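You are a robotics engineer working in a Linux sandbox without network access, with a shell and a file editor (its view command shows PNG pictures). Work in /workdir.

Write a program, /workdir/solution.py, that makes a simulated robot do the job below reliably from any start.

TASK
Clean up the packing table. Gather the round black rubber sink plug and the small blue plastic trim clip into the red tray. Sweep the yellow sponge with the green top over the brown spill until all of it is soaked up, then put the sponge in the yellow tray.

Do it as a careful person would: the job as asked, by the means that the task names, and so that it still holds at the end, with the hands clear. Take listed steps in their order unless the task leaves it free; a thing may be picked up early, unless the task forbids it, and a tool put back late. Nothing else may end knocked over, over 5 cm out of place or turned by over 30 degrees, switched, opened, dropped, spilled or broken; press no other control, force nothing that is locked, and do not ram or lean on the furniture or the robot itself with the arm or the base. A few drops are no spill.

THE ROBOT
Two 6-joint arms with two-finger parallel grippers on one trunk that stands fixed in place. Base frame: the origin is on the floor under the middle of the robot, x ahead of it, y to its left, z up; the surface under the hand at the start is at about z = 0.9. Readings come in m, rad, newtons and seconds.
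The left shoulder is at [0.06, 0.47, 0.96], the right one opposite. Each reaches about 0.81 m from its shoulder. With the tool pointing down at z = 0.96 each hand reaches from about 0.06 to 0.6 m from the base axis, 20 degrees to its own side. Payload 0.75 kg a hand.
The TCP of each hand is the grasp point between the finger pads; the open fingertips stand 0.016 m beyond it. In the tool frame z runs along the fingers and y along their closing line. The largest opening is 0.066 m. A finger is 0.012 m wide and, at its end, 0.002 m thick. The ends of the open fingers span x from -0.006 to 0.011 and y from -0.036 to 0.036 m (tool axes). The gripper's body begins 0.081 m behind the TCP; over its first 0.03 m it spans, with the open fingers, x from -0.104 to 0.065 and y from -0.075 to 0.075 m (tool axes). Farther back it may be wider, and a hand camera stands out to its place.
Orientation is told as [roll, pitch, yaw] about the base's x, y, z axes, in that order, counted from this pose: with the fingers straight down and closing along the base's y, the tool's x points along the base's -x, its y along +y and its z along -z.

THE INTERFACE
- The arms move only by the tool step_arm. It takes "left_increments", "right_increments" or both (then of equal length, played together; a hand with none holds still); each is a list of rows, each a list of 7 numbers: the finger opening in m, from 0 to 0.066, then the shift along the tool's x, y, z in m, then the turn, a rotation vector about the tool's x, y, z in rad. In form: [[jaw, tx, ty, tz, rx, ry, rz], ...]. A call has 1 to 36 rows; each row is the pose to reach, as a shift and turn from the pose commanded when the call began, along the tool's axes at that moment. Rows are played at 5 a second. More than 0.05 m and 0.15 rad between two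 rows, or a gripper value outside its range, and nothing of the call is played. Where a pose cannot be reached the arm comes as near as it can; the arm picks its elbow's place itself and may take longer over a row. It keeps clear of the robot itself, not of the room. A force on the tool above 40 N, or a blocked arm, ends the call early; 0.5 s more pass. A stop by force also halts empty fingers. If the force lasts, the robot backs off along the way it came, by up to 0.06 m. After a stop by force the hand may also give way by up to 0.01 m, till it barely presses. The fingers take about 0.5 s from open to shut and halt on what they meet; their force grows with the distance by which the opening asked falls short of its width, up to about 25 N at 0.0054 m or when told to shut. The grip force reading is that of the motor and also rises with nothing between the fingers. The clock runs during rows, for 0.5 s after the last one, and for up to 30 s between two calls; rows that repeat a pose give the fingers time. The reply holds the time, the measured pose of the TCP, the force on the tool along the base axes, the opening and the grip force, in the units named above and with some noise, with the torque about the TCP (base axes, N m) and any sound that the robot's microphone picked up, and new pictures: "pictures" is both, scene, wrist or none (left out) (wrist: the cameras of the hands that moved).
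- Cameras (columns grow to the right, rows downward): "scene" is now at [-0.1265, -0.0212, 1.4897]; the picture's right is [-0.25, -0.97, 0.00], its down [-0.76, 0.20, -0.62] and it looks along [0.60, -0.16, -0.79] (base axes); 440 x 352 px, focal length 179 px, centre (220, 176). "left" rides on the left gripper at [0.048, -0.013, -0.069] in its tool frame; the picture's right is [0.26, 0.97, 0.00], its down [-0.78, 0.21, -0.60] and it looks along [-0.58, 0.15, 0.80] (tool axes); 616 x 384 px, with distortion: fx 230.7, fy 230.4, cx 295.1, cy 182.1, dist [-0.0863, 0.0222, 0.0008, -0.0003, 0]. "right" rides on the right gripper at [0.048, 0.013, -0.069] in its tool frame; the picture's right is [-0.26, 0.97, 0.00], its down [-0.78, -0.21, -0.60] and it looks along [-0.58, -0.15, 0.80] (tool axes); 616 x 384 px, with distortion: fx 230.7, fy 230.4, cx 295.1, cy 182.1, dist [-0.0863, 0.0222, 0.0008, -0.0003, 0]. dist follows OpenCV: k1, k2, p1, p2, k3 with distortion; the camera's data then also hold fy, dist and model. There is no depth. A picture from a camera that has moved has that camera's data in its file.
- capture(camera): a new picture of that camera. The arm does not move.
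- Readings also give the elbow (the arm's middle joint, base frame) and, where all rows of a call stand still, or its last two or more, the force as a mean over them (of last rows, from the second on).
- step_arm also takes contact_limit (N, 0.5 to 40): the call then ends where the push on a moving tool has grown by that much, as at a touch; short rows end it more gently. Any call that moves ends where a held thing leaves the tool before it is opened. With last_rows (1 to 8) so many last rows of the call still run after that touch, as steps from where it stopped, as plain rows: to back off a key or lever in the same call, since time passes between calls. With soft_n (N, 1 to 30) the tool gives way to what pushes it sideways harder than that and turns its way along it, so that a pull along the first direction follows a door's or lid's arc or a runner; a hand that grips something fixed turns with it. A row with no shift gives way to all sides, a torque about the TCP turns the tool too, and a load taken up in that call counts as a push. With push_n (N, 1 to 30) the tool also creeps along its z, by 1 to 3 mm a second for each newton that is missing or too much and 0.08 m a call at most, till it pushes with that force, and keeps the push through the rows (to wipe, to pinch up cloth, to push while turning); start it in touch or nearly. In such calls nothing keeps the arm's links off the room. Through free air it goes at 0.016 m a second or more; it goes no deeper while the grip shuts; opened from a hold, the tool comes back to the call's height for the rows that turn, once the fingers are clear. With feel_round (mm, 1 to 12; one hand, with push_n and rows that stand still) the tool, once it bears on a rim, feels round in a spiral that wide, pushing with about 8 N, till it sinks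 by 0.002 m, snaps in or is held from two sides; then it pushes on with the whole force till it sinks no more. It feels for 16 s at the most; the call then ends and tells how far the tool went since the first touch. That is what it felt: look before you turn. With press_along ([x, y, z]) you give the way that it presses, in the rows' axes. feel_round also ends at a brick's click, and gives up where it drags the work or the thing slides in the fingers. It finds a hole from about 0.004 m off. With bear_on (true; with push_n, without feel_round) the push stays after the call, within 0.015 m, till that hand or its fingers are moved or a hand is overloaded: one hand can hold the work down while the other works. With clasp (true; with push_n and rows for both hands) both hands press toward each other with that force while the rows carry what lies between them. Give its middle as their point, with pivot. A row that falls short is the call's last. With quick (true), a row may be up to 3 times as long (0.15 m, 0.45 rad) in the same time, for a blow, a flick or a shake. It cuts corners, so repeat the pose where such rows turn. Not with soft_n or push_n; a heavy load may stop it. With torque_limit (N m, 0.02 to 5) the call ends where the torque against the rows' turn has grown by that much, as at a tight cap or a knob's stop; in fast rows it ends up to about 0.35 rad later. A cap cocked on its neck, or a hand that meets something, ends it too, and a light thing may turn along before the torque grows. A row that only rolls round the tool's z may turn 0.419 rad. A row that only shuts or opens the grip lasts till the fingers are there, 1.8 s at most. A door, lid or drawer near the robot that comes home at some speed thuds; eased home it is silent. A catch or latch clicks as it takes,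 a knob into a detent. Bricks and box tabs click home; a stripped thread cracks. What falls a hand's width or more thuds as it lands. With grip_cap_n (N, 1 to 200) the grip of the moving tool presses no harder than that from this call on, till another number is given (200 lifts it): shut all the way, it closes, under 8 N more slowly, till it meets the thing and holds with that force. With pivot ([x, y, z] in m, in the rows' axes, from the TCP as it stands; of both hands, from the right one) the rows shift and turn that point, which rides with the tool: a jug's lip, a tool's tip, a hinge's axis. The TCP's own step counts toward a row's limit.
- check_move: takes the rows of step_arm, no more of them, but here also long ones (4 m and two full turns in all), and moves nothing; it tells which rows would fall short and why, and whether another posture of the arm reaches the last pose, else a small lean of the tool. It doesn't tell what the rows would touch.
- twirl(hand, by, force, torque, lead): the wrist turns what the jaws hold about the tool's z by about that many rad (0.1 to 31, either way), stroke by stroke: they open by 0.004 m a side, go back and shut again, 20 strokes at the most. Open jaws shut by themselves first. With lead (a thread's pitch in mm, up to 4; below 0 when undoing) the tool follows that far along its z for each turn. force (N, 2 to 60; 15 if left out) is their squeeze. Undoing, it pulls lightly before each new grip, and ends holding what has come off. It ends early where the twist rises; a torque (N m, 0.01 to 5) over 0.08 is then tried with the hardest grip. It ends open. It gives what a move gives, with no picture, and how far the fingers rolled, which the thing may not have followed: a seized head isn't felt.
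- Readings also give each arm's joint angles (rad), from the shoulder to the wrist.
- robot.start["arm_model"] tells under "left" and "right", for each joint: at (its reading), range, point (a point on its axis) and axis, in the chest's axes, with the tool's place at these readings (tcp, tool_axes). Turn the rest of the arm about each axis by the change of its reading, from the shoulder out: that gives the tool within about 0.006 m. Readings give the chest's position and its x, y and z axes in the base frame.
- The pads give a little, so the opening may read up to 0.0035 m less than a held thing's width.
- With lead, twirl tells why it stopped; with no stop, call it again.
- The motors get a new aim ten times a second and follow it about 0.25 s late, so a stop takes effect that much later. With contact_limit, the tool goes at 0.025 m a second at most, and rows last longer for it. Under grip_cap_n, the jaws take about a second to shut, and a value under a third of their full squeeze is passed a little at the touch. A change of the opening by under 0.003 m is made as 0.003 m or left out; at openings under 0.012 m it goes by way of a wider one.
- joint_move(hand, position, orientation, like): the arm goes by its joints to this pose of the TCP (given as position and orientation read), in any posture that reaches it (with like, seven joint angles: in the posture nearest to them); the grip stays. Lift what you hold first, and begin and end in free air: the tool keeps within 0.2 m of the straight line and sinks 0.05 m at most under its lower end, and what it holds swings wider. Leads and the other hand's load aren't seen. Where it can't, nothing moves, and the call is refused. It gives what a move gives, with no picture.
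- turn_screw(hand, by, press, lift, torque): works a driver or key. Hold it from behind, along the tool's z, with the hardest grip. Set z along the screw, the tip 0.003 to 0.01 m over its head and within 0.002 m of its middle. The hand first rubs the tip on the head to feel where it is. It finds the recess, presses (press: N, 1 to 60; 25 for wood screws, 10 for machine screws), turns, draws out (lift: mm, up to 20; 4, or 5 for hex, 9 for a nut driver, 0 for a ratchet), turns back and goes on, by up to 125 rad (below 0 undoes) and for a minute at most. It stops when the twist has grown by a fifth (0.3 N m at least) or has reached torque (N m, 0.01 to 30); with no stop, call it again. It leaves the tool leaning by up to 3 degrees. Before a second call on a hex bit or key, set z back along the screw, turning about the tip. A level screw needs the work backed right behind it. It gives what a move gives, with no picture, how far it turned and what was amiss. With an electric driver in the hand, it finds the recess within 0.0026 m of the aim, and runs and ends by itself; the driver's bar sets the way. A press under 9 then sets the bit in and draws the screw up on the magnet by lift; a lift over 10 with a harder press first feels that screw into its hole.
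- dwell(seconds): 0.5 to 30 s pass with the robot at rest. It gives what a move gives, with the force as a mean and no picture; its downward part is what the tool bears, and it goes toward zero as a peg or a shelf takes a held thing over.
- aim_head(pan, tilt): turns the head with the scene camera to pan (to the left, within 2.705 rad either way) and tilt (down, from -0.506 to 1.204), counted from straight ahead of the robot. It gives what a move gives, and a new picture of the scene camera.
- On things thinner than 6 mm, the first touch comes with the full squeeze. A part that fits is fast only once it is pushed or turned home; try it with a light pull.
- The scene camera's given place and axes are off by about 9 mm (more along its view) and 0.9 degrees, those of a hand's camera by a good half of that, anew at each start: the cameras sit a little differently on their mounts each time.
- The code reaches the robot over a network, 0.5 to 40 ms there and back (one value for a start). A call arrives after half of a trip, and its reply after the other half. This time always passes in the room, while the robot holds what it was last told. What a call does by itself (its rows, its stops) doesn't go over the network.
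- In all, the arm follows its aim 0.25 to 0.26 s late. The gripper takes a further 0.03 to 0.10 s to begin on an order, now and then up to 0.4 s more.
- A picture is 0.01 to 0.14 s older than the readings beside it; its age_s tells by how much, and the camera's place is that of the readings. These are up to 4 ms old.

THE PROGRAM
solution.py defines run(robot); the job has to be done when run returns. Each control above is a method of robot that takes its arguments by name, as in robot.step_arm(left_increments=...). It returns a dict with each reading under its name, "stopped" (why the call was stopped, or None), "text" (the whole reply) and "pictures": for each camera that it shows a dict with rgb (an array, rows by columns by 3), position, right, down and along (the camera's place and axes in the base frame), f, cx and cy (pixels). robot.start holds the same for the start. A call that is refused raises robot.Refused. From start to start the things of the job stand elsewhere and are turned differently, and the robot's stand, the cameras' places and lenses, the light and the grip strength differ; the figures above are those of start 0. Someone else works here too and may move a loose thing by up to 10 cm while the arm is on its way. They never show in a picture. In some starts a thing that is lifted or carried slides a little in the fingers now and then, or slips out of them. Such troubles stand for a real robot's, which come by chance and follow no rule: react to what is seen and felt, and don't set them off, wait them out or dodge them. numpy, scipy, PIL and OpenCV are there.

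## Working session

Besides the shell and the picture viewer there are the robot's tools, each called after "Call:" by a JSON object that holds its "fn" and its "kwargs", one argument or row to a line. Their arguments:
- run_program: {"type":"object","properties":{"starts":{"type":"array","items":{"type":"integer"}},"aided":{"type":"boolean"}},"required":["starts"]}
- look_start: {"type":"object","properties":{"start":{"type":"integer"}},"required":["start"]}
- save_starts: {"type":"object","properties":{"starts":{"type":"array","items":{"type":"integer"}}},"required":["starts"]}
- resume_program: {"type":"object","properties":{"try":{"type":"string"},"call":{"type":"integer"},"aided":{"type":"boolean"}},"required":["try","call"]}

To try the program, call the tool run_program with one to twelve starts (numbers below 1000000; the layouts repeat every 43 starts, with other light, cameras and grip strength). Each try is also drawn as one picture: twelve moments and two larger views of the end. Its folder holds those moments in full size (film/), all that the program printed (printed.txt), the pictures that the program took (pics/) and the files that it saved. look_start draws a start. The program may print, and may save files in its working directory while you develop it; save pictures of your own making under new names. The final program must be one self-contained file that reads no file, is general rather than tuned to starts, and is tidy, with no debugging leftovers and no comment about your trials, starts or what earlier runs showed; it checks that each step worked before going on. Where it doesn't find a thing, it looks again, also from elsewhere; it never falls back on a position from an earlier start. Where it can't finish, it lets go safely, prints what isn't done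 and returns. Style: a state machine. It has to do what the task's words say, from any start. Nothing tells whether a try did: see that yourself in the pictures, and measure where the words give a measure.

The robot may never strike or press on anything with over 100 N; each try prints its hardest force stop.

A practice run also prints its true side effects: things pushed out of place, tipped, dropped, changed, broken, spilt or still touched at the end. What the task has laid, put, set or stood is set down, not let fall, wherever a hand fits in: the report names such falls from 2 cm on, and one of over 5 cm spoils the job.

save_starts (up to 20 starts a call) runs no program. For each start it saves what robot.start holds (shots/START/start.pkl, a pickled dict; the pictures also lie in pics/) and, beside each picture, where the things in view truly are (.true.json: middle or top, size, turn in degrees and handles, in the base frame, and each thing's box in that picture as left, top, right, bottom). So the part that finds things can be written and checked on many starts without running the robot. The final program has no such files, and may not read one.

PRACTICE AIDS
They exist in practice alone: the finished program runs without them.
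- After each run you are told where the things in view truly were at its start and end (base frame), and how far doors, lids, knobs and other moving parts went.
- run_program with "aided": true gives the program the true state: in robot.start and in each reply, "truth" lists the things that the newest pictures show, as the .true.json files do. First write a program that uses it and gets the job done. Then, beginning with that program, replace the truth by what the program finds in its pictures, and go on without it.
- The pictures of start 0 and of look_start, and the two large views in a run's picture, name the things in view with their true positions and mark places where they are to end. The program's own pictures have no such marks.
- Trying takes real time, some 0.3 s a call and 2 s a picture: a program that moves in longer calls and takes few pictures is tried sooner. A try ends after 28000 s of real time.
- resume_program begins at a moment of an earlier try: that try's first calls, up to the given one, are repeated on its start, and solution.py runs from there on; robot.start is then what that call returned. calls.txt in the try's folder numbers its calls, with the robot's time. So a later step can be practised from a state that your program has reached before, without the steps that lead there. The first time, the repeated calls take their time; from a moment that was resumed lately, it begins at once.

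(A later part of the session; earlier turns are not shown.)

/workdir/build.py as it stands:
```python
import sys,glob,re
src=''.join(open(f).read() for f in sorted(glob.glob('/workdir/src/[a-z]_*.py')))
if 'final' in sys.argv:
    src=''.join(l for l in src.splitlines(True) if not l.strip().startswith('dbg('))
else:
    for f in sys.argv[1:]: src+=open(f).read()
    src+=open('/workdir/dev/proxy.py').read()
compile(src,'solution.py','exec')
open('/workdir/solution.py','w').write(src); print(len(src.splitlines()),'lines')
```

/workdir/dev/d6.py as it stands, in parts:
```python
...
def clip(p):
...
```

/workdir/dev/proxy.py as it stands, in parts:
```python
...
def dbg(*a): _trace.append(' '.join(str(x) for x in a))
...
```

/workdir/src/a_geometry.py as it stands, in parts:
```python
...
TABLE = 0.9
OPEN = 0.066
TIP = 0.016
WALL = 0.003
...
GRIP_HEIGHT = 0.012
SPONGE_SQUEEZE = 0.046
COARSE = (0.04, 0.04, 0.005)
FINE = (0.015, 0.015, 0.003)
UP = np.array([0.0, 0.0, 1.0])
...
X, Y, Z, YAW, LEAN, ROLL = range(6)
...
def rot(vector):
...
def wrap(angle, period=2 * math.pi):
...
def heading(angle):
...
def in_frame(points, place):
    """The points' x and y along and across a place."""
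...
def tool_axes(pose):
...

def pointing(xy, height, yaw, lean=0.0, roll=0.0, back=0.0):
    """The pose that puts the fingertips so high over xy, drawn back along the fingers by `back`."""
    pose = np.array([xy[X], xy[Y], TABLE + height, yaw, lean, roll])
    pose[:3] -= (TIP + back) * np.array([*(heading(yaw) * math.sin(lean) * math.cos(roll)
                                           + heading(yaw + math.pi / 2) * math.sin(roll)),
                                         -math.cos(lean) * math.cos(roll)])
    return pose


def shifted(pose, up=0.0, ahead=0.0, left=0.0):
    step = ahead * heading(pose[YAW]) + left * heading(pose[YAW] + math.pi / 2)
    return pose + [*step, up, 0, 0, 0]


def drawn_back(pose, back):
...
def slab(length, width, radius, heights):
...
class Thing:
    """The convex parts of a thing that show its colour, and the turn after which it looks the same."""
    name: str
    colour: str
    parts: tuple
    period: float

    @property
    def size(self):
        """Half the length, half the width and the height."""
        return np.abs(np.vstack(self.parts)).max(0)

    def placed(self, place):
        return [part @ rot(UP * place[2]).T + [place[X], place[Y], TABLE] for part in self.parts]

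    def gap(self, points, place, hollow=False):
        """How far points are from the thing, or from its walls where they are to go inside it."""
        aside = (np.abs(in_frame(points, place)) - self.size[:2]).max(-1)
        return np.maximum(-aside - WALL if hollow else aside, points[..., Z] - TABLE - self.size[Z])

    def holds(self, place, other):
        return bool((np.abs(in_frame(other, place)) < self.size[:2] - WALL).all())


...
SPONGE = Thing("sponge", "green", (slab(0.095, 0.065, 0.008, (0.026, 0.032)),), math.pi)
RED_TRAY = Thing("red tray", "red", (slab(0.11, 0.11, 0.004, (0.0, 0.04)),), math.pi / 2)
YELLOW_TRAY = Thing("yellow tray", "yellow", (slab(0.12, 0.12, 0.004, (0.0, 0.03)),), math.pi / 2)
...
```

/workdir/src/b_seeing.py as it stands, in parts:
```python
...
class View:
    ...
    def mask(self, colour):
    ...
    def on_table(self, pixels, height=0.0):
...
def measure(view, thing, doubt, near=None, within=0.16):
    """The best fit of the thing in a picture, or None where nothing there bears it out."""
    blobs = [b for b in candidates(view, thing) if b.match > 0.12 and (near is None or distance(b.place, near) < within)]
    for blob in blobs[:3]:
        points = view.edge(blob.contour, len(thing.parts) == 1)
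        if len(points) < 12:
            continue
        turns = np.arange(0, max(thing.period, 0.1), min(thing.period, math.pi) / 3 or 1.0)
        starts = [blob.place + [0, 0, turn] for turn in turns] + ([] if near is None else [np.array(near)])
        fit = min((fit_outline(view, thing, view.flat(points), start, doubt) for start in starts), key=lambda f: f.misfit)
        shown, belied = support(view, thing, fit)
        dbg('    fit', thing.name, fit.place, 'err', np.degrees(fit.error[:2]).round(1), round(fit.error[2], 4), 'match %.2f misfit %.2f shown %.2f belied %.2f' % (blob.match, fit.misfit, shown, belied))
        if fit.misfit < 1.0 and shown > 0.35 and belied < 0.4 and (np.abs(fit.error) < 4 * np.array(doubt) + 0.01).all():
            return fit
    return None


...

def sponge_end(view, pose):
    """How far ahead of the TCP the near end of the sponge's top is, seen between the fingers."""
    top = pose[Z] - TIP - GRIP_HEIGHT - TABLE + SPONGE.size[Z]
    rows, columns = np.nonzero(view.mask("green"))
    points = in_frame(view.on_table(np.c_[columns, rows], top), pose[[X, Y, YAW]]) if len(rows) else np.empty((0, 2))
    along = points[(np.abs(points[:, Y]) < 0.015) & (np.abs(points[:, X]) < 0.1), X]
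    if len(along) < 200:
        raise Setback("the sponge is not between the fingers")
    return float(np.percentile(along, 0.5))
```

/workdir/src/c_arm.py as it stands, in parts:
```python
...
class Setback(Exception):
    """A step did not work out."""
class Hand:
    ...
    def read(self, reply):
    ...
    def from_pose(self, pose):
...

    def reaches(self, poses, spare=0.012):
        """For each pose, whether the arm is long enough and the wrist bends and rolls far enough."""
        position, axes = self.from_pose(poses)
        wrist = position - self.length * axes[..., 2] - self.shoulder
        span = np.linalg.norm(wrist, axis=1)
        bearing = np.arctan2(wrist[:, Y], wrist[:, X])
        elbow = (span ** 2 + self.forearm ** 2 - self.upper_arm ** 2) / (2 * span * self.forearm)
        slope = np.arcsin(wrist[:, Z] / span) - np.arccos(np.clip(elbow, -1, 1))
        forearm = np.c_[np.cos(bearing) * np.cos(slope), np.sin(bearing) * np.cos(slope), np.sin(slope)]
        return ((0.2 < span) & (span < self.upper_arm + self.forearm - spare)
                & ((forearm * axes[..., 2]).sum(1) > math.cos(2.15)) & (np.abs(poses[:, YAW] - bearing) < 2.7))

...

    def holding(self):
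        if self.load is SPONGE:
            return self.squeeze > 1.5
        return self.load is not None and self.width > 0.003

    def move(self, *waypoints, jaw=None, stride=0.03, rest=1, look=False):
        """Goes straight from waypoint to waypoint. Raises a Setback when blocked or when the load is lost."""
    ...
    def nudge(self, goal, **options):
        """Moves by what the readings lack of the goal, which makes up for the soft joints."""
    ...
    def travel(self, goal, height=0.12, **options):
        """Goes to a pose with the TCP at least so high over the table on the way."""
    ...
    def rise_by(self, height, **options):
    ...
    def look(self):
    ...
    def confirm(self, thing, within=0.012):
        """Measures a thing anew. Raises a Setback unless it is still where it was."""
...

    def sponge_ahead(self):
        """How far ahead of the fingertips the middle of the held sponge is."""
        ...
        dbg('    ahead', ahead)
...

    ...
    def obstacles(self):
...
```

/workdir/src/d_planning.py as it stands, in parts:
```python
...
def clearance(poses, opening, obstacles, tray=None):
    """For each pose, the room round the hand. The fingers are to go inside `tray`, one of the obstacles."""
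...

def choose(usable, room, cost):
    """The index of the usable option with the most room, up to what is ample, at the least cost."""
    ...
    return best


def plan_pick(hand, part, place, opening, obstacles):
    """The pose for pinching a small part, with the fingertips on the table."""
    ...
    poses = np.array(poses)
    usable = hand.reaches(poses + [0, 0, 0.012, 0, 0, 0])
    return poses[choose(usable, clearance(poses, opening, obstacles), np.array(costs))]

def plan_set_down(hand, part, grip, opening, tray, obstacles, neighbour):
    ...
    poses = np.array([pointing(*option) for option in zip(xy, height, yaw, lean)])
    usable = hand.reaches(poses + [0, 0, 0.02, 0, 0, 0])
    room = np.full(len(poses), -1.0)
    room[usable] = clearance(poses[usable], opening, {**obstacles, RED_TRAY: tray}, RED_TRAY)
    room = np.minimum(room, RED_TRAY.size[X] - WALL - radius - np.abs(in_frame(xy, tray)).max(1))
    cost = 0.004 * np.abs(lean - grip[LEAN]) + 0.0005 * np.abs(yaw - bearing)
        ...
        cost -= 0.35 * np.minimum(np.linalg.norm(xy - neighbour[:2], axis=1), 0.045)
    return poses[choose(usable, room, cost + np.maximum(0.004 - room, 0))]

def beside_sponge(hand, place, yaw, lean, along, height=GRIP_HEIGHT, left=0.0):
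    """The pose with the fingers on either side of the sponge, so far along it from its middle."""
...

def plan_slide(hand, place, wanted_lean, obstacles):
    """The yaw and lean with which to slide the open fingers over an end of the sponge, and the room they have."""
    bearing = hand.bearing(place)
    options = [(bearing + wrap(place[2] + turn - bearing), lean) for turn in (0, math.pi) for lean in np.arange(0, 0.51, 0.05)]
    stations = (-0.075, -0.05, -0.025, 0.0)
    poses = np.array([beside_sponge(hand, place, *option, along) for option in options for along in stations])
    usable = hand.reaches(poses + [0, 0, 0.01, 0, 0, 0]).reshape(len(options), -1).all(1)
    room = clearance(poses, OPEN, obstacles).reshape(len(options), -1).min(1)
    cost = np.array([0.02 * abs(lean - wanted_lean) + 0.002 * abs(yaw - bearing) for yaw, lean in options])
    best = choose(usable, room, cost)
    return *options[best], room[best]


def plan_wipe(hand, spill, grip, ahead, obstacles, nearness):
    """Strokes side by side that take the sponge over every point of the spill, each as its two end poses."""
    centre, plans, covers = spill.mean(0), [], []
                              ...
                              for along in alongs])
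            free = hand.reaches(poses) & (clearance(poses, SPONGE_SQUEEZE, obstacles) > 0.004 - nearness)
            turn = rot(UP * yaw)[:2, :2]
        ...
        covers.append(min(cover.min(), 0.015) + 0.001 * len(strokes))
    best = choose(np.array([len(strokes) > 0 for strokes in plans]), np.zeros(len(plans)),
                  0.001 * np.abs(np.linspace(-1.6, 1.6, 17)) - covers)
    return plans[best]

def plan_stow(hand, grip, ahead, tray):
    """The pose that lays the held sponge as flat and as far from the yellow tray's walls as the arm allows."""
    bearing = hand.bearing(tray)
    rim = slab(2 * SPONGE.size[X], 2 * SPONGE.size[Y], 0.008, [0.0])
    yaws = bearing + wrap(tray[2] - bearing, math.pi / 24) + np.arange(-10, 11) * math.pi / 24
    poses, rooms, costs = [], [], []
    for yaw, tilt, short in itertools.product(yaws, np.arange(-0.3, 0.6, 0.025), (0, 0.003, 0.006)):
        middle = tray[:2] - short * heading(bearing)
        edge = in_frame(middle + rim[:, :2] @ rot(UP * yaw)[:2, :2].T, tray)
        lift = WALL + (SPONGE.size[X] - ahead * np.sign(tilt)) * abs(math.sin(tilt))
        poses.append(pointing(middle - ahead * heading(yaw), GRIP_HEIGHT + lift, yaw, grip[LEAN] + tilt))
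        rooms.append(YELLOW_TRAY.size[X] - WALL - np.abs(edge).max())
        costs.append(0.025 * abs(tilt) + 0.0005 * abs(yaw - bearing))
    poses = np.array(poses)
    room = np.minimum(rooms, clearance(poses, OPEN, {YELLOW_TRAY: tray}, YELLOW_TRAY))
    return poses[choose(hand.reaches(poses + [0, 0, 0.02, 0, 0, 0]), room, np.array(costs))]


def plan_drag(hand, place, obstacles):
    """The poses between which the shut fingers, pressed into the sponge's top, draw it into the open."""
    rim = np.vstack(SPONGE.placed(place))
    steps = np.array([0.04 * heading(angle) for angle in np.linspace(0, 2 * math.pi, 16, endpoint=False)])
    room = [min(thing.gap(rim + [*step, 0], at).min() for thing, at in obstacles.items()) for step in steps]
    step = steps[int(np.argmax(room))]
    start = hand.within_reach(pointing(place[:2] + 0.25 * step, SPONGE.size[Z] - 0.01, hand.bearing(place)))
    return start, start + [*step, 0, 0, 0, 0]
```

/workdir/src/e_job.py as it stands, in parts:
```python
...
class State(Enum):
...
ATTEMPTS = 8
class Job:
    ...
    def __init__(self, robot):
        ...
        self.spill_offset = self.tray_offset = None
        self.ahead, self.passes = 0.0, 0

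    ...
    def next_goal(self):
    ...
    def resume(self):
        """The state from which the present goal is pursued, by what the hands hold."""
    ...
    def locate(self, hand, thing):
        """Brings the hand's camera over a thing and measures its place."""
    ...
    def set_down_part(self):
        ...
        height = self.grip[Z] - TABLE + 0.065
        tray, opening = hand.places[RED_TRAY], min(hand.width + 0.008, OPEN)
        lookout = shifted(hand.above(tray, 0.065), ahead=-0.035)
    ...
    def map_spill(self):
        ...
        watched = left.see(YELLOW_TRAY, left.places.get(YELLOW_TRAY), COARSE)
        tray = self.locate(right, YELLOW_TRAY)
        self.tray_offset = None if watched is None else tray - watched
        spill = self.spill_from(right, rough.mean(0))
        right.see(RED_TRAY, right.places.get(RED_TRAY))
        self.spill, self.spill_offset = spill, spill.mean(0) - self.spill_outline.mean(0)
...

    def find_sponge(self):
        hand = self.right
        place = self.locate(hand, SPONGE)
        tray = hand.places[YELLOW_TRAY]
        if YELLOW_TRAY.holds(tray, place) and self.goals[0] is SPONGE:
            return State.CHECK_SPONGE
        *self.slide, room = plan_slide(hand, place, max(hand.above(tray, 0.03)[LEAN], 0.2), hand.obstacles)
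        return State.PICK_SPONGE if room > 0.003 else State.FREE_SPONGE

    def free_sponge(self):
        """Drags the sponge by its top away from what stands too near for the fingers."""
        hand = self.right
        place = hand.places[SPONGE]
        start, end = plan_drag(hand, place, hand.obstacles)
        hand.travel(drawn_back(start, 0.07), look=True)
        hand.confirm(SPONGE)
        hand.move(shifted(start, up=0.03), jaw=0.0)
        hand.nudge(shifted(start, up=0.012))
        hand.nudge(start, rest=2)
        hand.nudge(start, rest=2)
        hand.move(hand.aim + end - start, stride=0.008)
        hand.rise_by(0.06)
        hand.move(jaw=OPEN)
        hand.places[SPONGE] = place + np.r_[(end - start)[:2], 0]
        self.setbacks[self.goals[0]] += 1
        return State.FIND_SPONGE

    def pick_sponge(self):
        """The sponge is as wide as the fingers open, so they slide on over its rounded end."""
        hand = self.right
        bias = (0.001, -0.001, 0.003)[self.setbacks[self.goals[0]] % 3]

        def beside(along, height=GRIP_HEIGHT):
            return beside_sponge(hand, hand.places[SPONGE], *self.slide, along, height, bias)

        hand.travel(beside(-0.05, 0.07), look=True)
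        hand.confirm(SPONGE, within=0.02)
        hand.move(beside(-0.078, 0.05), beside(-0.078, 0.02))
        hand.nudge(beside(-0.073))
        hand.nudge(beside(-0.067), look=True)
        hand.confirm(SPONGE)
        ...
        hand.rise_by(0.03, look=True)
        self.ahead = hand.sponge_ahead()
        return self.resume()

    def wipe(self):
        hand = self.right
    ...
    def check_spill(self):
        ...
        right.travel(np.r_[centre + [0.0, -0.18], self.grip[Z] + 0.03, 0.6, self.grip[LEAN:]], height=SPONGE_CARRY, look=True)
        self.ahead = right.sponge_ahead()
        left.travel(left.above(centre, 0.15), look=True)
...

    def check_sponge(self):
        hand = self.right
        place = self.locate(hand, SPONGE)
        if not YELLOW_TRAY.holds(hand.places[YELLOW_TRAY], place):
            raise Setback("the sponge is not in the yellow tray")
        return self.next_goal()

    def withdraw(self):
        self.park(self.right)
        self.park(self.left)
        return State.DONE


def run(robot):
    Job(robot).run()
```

View /workdir/tmp/a.png

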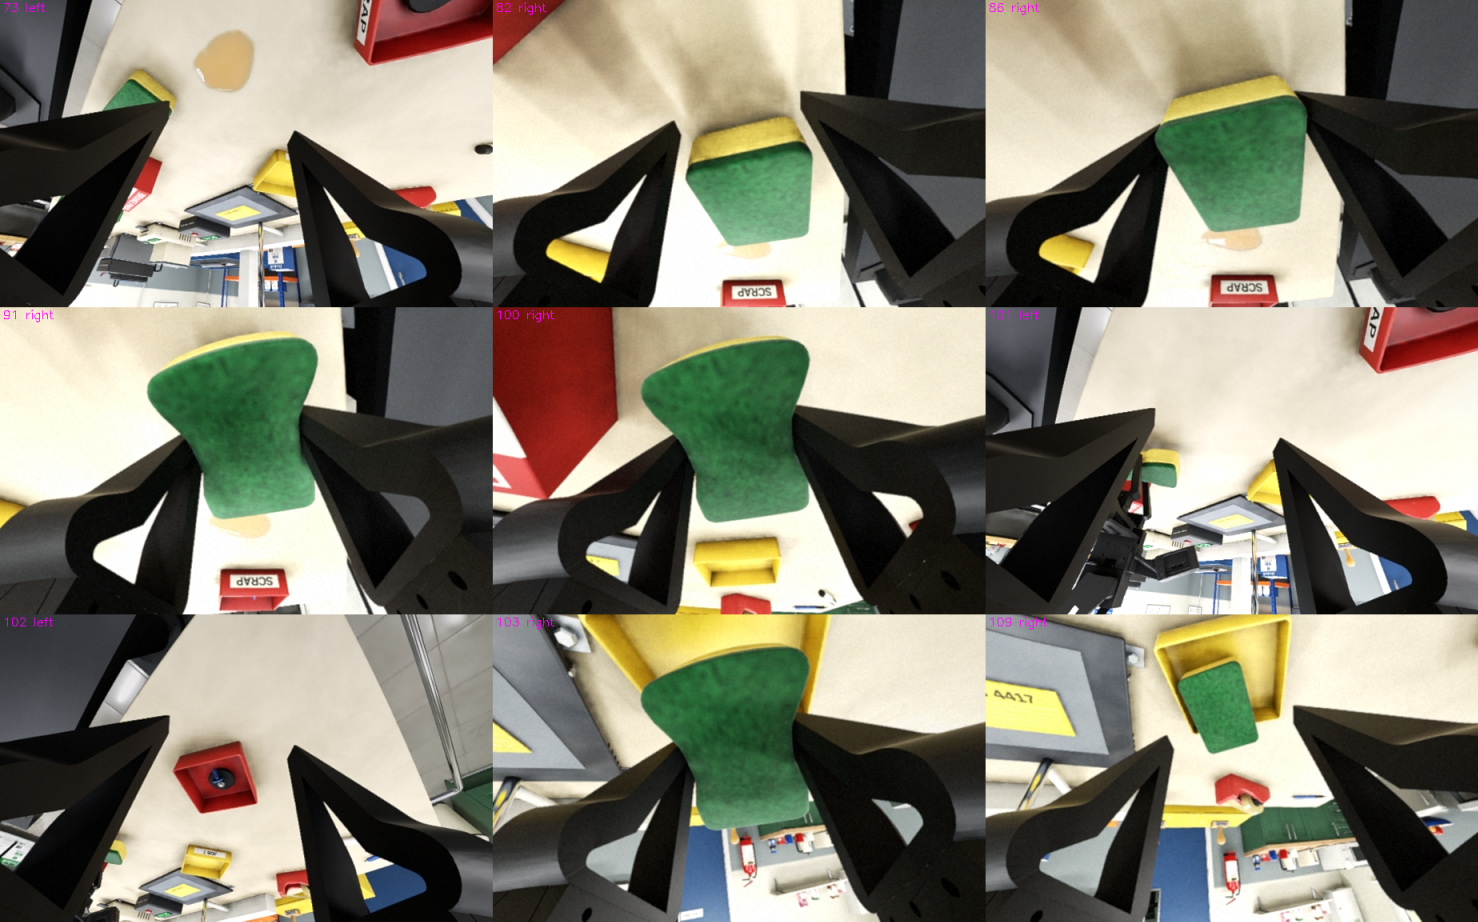

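```bash
cd /workdir; python3 - <<'EOF'
p='src/c_arm.py'; s=open(p).read()
a=s.index('    def reaches(self, poses'); b=s.index('    def holding(self)')
s=s[:a]+'''    def slack(self, poses):
        """For each pose, the arm's length to spare, up to what is ample; negative where the wrist can't bend so."""
        position, axes = self.from_pose(poses)
        wrist = position - self.length * axes[..., Z] - self.shoulder
        span = np.linalg.norm(wrist, axis=1)
        bearing = np.arctan2(wrist[:, Y], wrist[:, X])
        elbow = (span ** 2 + self.forearm ** 2 - self.upper_arm ** 2) / (2 * span * self.forearm)
        slope = np.arcsin(wrist[:, Z] / span) - np.arccos(np.clip(elbow, -1, 1))
        forearm = np.c_[np.cos(bearing) * np.cos(slope), np.sin(bearing) * np.cos(slope), np.sin(slope)]
        bends = (span > 0.2) & ((forearm * axes[..., Z]).sum(1) > math.cos(2.15)) & (np.abs(poses[:, YAW] - bearing) < 2.7)
        return np.where(bends, np.minimum(self.upper_arm + self.forearm - span, AMPLE_SLACK), -1.0)

    def within_reach(self, pose):
        """The pose with the fingers tilted away from the shoulder by as little as makes it easy to reach."""
        aside = self.bearing(pose) - pose[YAW]
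        tilts = np.arange(0, max(0.9 - pose[LEAN], 0.05), 0.01)
        poses = pose + np.outer(tilts, [0, 0, 0, 0, math.cos(aside), math.sin(aside)])
        return poses[np.argmax(self.slack(poses))]

    def above(self, xy, back):
        """A pose from which the camera has xy in full view, with the fingertips so far from it."""
        poses = np.array([pointing(xy, 0, self.bearing(xy), lean, back) for lean in np.arange(0, 1.0, 0.02)])
        slack = self.slack(poses)
        if slack.max() < LEAST_SLACK:
            raise Setback("it lies out of reach")
        return poses[np.argmax(slack)]

'''+s[b:]
a=s.index('    def sponge_ahead(self)'); b=s.index('    @property\n    def obstacles')
s=s[:a]+'''    def sponge_ahead(self, level):
        """How far ahead of the fingertips the sponge's middle is. `level` is a pose in which it lay on the table."""
        view, pose = self.look(), self.pose
        turn = tool_axes(level) @ tool_axes(pose).T
        view.position, view.axes = level[:3] + turn @ (view.position - pose[:3]), turn @ view.axes
        rows, columns = np.nonzero(view.mask("green"))
        top = view.on_table(np.c_[columns, rows], SPONGE.size[Z]) if len(rows) else np.empty((0, 2))
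        points = in_frame(top, drawn_back(level, -TIP)[[X, Y, YAW]])
        along = points[(np.abs(points[:, Y]) < 0.015) & (np.abs(points[:, X]) < 0.1), X]
        if len(along) < 200:
            raise Setback("the sponge is not between the fingers")
        dbg('    ahead', np.percentile(along, 0.5) + SPONGE.size[X], np.percentile(along, 99.5) - SPONGE.size[X])
        return float(np.percentile(along, 0.5) + SPONGE.size[X])

'''+s[b:]
open(p,'w').write(s)

p='src/a_geometry.py'; s=open(p).read()
a=s.index('def pointing('); b=s.index('def shifted(')
s=s[:a]+'''def pointing(xy, height, yaw, lean=0.0, back=0.0):
    """The pose that puts the fingertips so high over xy, drawn back along the fingers by `back`."""
    tips = np.array([xy[X], xy[Y], TABLE + height])
    return np.r_[tips - (TIP + back) * np.r_[heading(yaw) * math.sin(lean), -math.cos(lean)], yaw, lean, 0.0]


'''+s[b:]
s=s.replace("COARSE =","LEAST_SLACK, AMPLE_SLACK = 0.008, 0.03\nCOARSE =")
open(p,'w').write(s)

p='src/b_seeing.py'; s=open(p).read()
s=s[:s.index('\n\ndef sponge_end(')]
s=s.replace('''        if fit.misfit < 1.0 and shown''','''        allowed = 0.7 + 0.0005 * view.f / np.linalg.norm(view.position - [*fit.place[:2], TABLE])
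        if fit.misfit < allowed and shown''')
open(p,'w').write(s)

p='src/d_planning.py'; s=open(p).read()
a=s.index('def choose('); b=s.index('def plan_pick(')
s=s[:a]+'''def choose(slack, room, cost, ample=0.012):
    """The index of the option that is easiest to reach and has the most room, up to what is ample, for its cost."""
    if slack.max() < LEAST_SLACK:
        raise Setback("it lies out of reach")
    best = int(np.argmax(np.where(slack >= LEAST_SLACK, 0.5 * slack + np.minimum(room, ample) - cost, -np.inf)))
    dbg('    choose: slack %.4f room %.4f cost %.4f' % (slack[best], room[best], cost[best]))
    return best


'''+s[b:]
s=s.replace('''    usable = hand.reaches(poses + [0, 0, 0.012, 0, 0, 0])
    return poses[choose(usable, clearance(poses, opening, obstacles), np.array(costs))]''','''    return poses[choose(hand.slack(poses), clearance(poses, opening, obstacles), np.array(costs))]''')
s=s.replace('''    usable = hand.reaches(poses + [0, 0, 0.02, 0, 0, 0])
    room = np.full(len(poses), -1.0)
    room[usable] = clearance(poses[usable], opening, {**obstacles, RED_TRAY: tray}, RED_TRAY)
''','''    slack = hand.slack(poses + [0, 0, 0.03, 0, 0, 0])
    room = np.full(len(poses), -1.0)
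    room[slack > 0] = clearance(poses[slack > 0], opening, obstacles, RED_TRAY)
''')
s=s.replace('''    return poses[choose(usable, room, cost + np.maximum(0.004 - room, 0))]''','''    return poses[choose(slack, room, cost, ample=0.005)]''')
a=s.index('def plan_slide('); b=s.index('def plan_wipe(')
s=s[:a]+'''def plan_slide(hand, place, wanted_lean, obstacles):
    """The yaw and lean for sliding the open fingers over an end of the sponge, the lean to grip it, and the room."""
    bearing = hand.bearing(place)
    options = [(bearing + wrap(place[2] + turn - bearing), min(lean, most), lean)
               for turn in (0, math.pi) for lean in np.arange(0, 0.46, 0.05) for most in (0.0, 0.1, 0.2)]
    poses = np.array([beside_sponge(hand, place, yaw, lean, along) for yaw, first, last in options
                      for along, lean in ((-0.078, first), (-0.05, first), (-0.025, first), (-0.005, last))])
    slack = hand.slack(poses).reshape(len(options), -1).min(1)
    room = clearance(poses, OPEN, obstacles).reshape(len(options), -1).min(1)
    cost = [0.02 * abs(last - wanted_lean) - 0.01 * first + 0.002 * abs(yaw - bearing) for yaw, first, last in options]
    best = choose(slack, room, np.array(cost))
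    return *options[best], room[best]


'''+s[b:]
s=s.replace("free = hand.reaches(poses) & (","free = (hand.slack(poses) > LEAST_SLACK) & (")
s=s.replace('''    best = choose(np.array([len(strokes) > 0 for strokes in plans]), np.zeros(len(plans)),
''','''    best = choose(np.array([AMPLE_SLACK * bool(strokes) for strokes in plans]), np.zeros(len(plans)),
''')
a=s.index('def plan_stow('); b=s.index('def plan_drag(')
s=s[:a]+'''def plan_stow(hand, grip, ahead, tray):
    """The pose that lays the held sponge as flat and as far from the yellow tray's walls as the arm allows."""
    bearing = hand.bearing(tray)
    rim = slab(2 * SPONGE.size[X], 2 * SPONGE.size[Y], 0.008, [0.0])[:, :2]
    below = drawn_back(grip, -TIP)[Z] - TABLE
    poses, rooms, costs = [], [], []
    for yaw in bearing + wrap(tray[2] - bearing, math.pi / 24) + np.arange(-10, 11) * math.pi / 24:
        edge = in_frame(tray[:2] + rim @ rot(UP * yaw)[:2, :2].T, tray)
        for tilt in np.arange(-0.3, 0.7, 0.025):
            end = -math.copysign(SPONGE.size[X], tilt)
            low_edge = rot(UP * tilt)[:2, :2] @ [ahead + end, -below]
            poses.append(pointing(tray[:2] + (end - low_edge[0]) * heading(yaw), WALL - low_edge[1], yaw, grip[LEAN] + tilt))
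            rooms.append(YELLOW_TRAY.size[X] - WALL - np.abs(edge).max())
            costs.append(0.015 * abs(tilt) + 0.0005 * abs(yaw - bearing))
    poses = np.array(poses)
    room = np.minimum(rooms, clearance(poses, OPEN, {YELLOW_TRAY: tray}, YELLOW_TRAY))
    return poses[choose(hand.slack(poses + [0, 0, 0.01, 0, 0, 0]), room, np.array(costs))]


def way_into_the_open(place, obstacles):
    """The short step that takes the sponge farthest from the things round it."""
    rim = np.vstack(SPONGE.placed(place))
    steps = [0.04 * heading(angle) for angle in np.linspace(0, 2 * math.pi, 16, endpoint=False)]
    return max(steps, key=lambda step: min(thing.gap(rim + [*step, 0], at).min() for thing, at in obstacles.items()))
'''
open(p,'w').write(s)

p='src/e_job.py'; s=open(p).read()
s=s.replace("opening = hand.places[RED_TRAY], min(hand.width + 0.008, OPEN)","opening = hand.places[RED_TRAY], min(hand.width + 0.007, OPEN)")
s=s.replace('''        tray = self.locate(right, YELLOW_TRAY)
''','''        tray = self.locate(right, YELLOW_TRAY)
        right.travel(shifted(right.above(tray, 0.08), ahead=-0.02), height=0.06, look=True)
        tray = right.confirm(YELLOW_TRAY, within=0.03)
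''')
a=s.index('    def find_sponge('); b=s.index('    def wipe(')
s=s[:a]+'''    def find_sponge(self):
        hand = self.right
        place = self.locate(hand, SPONGE)
        wanted_lean = max(hand.above(hand.places[YELLOW_TRAY], 0.01)[LEAN], 0.2)
        *self.slide, room = plan_slide(hand, place, wanted_lean, hand.obstacles)
        return State.PICK_SPONGE if room > 0.005 else State.FREE_SPONGE

    def drag_sponge(self, top, step):
        """Presses the shut fingers into the sponge's top, a point, and draws it along by a step."""
        hand = self.right
        start = hand.within_reach(pointing(top, top[Z] - TABLE - 0.008, hand.bearing(top)))
        start = pointing(top, top[Z] - TABLE - 0.008, start[YAW], start[LEAN])
        hand.travel(drawn_back(start, 0.035), height=0.08, jaw=0.0)
        hand.nudge(shifted(start, up=0.012))
        hand.nudge(start, rest=2)
        hand.nudge(start, rest=2)
        hand.move(hand.aim + [*step, 0, 0, 0, 0], stride=0.008)
        hand.move(drawn_back(hand.aim, 0.05))
        hand.move(jaw=OPEN)
        hand.places[SPONGE] = hand.places[SPONGE] + [*step, 0]

    def free_sponge(self):
        hand = self.right
        hand.travel(hand.above(hand.places[SPONGE], 0.09), height=0.1, look=True)
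        place = hand.confirm(SPONGE)
        step = way_into_the_open(place, hand.obstacles)
        self.drag_sponge(np.r_[place[:2] + 0.25 * step, TABLE + SPONGE.size[Z]], step)
        self.setbacks[self.goals[0]] += 1
        return State.FIND_SPONGE

    def pick_sponge(self):
        """The sponge is as wide as the fingers open, so they slide on over its rounded end."""
        hand, (yaw, first_lean, last_lean) = self.right, self.slide
        bias = (0.001, -0.001, 0.003)[self.slides % 3]

        def beside(along, height=GRIP_HEIGHT, lean=first_lean):
            return beside_sponge(hand, hand.places[SPONGE], yaw, lean, along, height, bias)

        hand.travel(beside(-0.05, 0.07), look=True)
        hand.confirm(SPONGE, within=0.02)
        hand.move(beside(-0.078, 0.05), beside(-0.078, 0.02))
        hand.nudge(beside(-0.073))
        for along in (-0.067, -0.06):
            hand.nudge(beside(along), look=True)
            place = hand.confirm(SPONGE)
        self.slides += 1
        for along in (-0.054, -0.048, -0.041, -0.033):
            hand.nudge(beside(along))
        pushed = hand.sponge_ahead(hand.pose) - in_frame(place, drawn_back(hand.pose, -TIP)[[X, Y, YAW]])[X]
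        dbg('    pushed', pushed)
        if pushed > 0.008:
            hand.move(beside(-0.075))
            raise Setback("the fingers pushed the sponge away")
        hand.nudge(beside(pushed - 0.02))
        hand.nudge(beside(pushed - 0.008, lean=last_lean))
        hand.nudge(beside(pushed - 0.005, lean=last_lean))
        hand.move(jaw=SPONGE_SQUEEZE, rest=3)
        hand.move(rest=2, look=True)
        self.ahead = hand.sponge_ahead(hand.pose)
        if hand.squeeze < 2.0 or abs(self.ahead) > 0.025:
            raise Setback("the fingers have no good hold of the sponge")
        hand.load, self.grip = SPONGE, hand.pose
        hand.rise_by(0.03)
        return self.resume()

'''+s[b:]
s=s.replace("self.ahead, self.passes = 0.0, 0","self.ahead, self.slides, self.passes = 0.0, 0, 0")
s=s.replace("right.sponge_ahead()","right.sponge_ahead(self.grip)").replace("hand.sponge_ahead()","hand.sponge_ahead(self.grip)")
a=s.index('    def check_sponge('); b=s.index('    def withdraw(')
s=s[:a]+'''    def check_sponge(self):
        """The sponge has to lie flat between the walls. One that rests on the rim is drawn in."""
        hand, tray = self.right, self.right.places[YELLOW_TRAY]
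        hand.travel(shifted(hand.above(tray, 0.12), ahead=-0.01), height=0.1, look=True)
        view = hand.look()
        view.pivot = np.r_[tray[:2], TABLE + SPONGE.size[Z]]
        fit = measure(view, SPONGE, (0.2, 0.2, 0.015), tray, within=0.09)
        if fit is None:
            raise Setback("the sponge is not at the yellow tray")
        tilt = rot([fit.error[X], fit.error[Y], 0])
        top = view.pivot + tilt.T @ ([*(fit.place[:2] - tray[:2]), -fit.error[Z]])
        dbg('    sponge top', top, 'in tray', in_frame(top, tray), 'tilt', fit.error[:2])
        if np.linalg.norm(fit.error[:2]) < 0.13 and top[Z] < TABLE + 0.047 and YELLOW_TRAY.holds(tray, top):
            return self.next_goal()
        step = tray[:2] - top[:2]
        self.drag_sponge(top, step * (1 + 0.006 / np.linalg.norm(step)))
        self.setbacks[self.goals[0]] += 1
        return State.CHECK_SPONGE if self.setbacks[self.goals[0]] < ATTEMPTS else State.WITHDRAW

'''+s[b:]
open(p,'w').write(s)
EOF
grep -n "reaches" src/*.py; python3 build.py
cat > tr.sh <<'EOF'
#!/bin/bash
# usage: tr.sh run from to   (brief trace without moves when 4th arg given)
f=/workdir/runs/$1/trace.txt
if [ -n "$4" ]; then awk -v a="$2" -v b="$3" '$0~a{f=1} f&&$0~b{exit} f{print}' $f | grep -v '^  #' | cut -c1-170
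else awk -v a="$2" -v b="$3" '$0~a{f=1} f&&$0~b{exit} f{print}' $f | sed 's/ pic *//' | cut -c1-170; fi
EOF
chmod +x tr.sh
```

```text
1147 lines
```

Call:
{"fn": "run_program", "kwargs": {
  "starts": [0,3],
  "aided": true
}}

```text
start 0: the program ran to its end; ended at 400 s after 251 calls; force stops 0; side effects: none; picture: runs/012_start0/film.png
truly, at the start (base frame, m): parts tray middle [0.317, 0.02, 0.92], turned 177.0 degrees; sink plug middle [0.507, 0.098, 0.91], turned 132.0 degrees; sponge middle [0.404, -0.312, 0.916]; parts tray middle [0.637, -0.13, 0.915], turned -99.0 degrees; brake pad box middle [0.38, -0.45, 0.937], turned -86.0 degrees
truly, at the end (base frame, m): parts tray middle [0.317, 0.019, 0.92], turned 178.0 degrees; sink plug middle [0.317, -0.004, 0.914], turned 80.0 degrees; sponge middle [0.638, -0.129, 0.92]; parts tray middle [0.637, -0.13, 0.915], turned -99.0 degrees; brake pad box middle [0.38, -0.45, 0.937], turned -86.0 degrees; fuel filter box middle [0.38, -0.63, 0.97], turned -98.0 degrees
truly, parts that move: top packing table drawer slides from 0 (shut) to 336 (open) mm: 0 at the start, 0 to 0 on the way, 0 at the end; scanner clear key slides from 0 (shut) to 4 (open) mm: -0 at the start, -0 to -0 on the way, -0 at the end; second packing table drawer slides from 0 (shut) to 336 (open) mm: 0 at the start, 0 to 0 on the way, 0 at the end
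WIPE: the right arm was stopped on its way
Not done: wiping up the spill

start 3: the program ran to its end; ended at 267 s after 141 calls; force stops 4, the hardest at 40 N; side effects: none; picture: runs/012_start3/film.png
truly, at the start (base frame, m): trim clip middle [0.403, 0.346, 0.909], turned 179.0 degrees; parts tray middle [0.426, 0.131, 0.92], turned -27.0 degrees; sink plug middle [0.665, 0.199, 0.91], turned -20.0 degrees; sponge middle [0.319, -0.189, 0.916]; parts tray middle [0.617, -0.133, 0.915], turned -152.0 degrees; brake pad box middle [0.38, -0.4, 0.937], turned -86.0 degrees
truly, at the end (base frame, m): trim clip middle [0.401, 0.135, 0.913], turned 155.0 degrees; parts tray middle [0.428, 0.133, 0.92], turned -27.0 degrees; sink plug middle [0.444, 0.127, 0.914], turned -21.0 degrees; sponge middle [0.625, -0.13, 0.92]; parts tray middle [0.614, -0.126, 0.915], turned -152.0 degrees; fuel filter box middle [0.38, -0.58, 0.97], turned -98.0 degrees; brake pad box middle [0.38, -0.4, 0.937], turned -86.0 degrees; parts tray middle [0.37, -0.8, 0.93], turned -90.0 degrees
truly, parts that move: top packing table drawer slides from 0 (shut) to 336 (open) mm: 0 at the start, 0 to 0 on the way, 0 at the end; scanner clear key slides from 0 (shut) to 4 (open) mm: -0 at the start, -0 to -0 on the way, -0 at the end; second packing table drawer slides from 0 (shut) to 336 (open) mm: 0 at the start, 0 to 0 on the way, 0 at the end
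PICK_PART: the trim clip is not where it was
WIPE: the right arm was stopped on its way
WIPE: the right arm was stopped on its way
WIPE: the right arm was stopped on its way
WIPE: the right arm was stopped on its way
The job is done.
```

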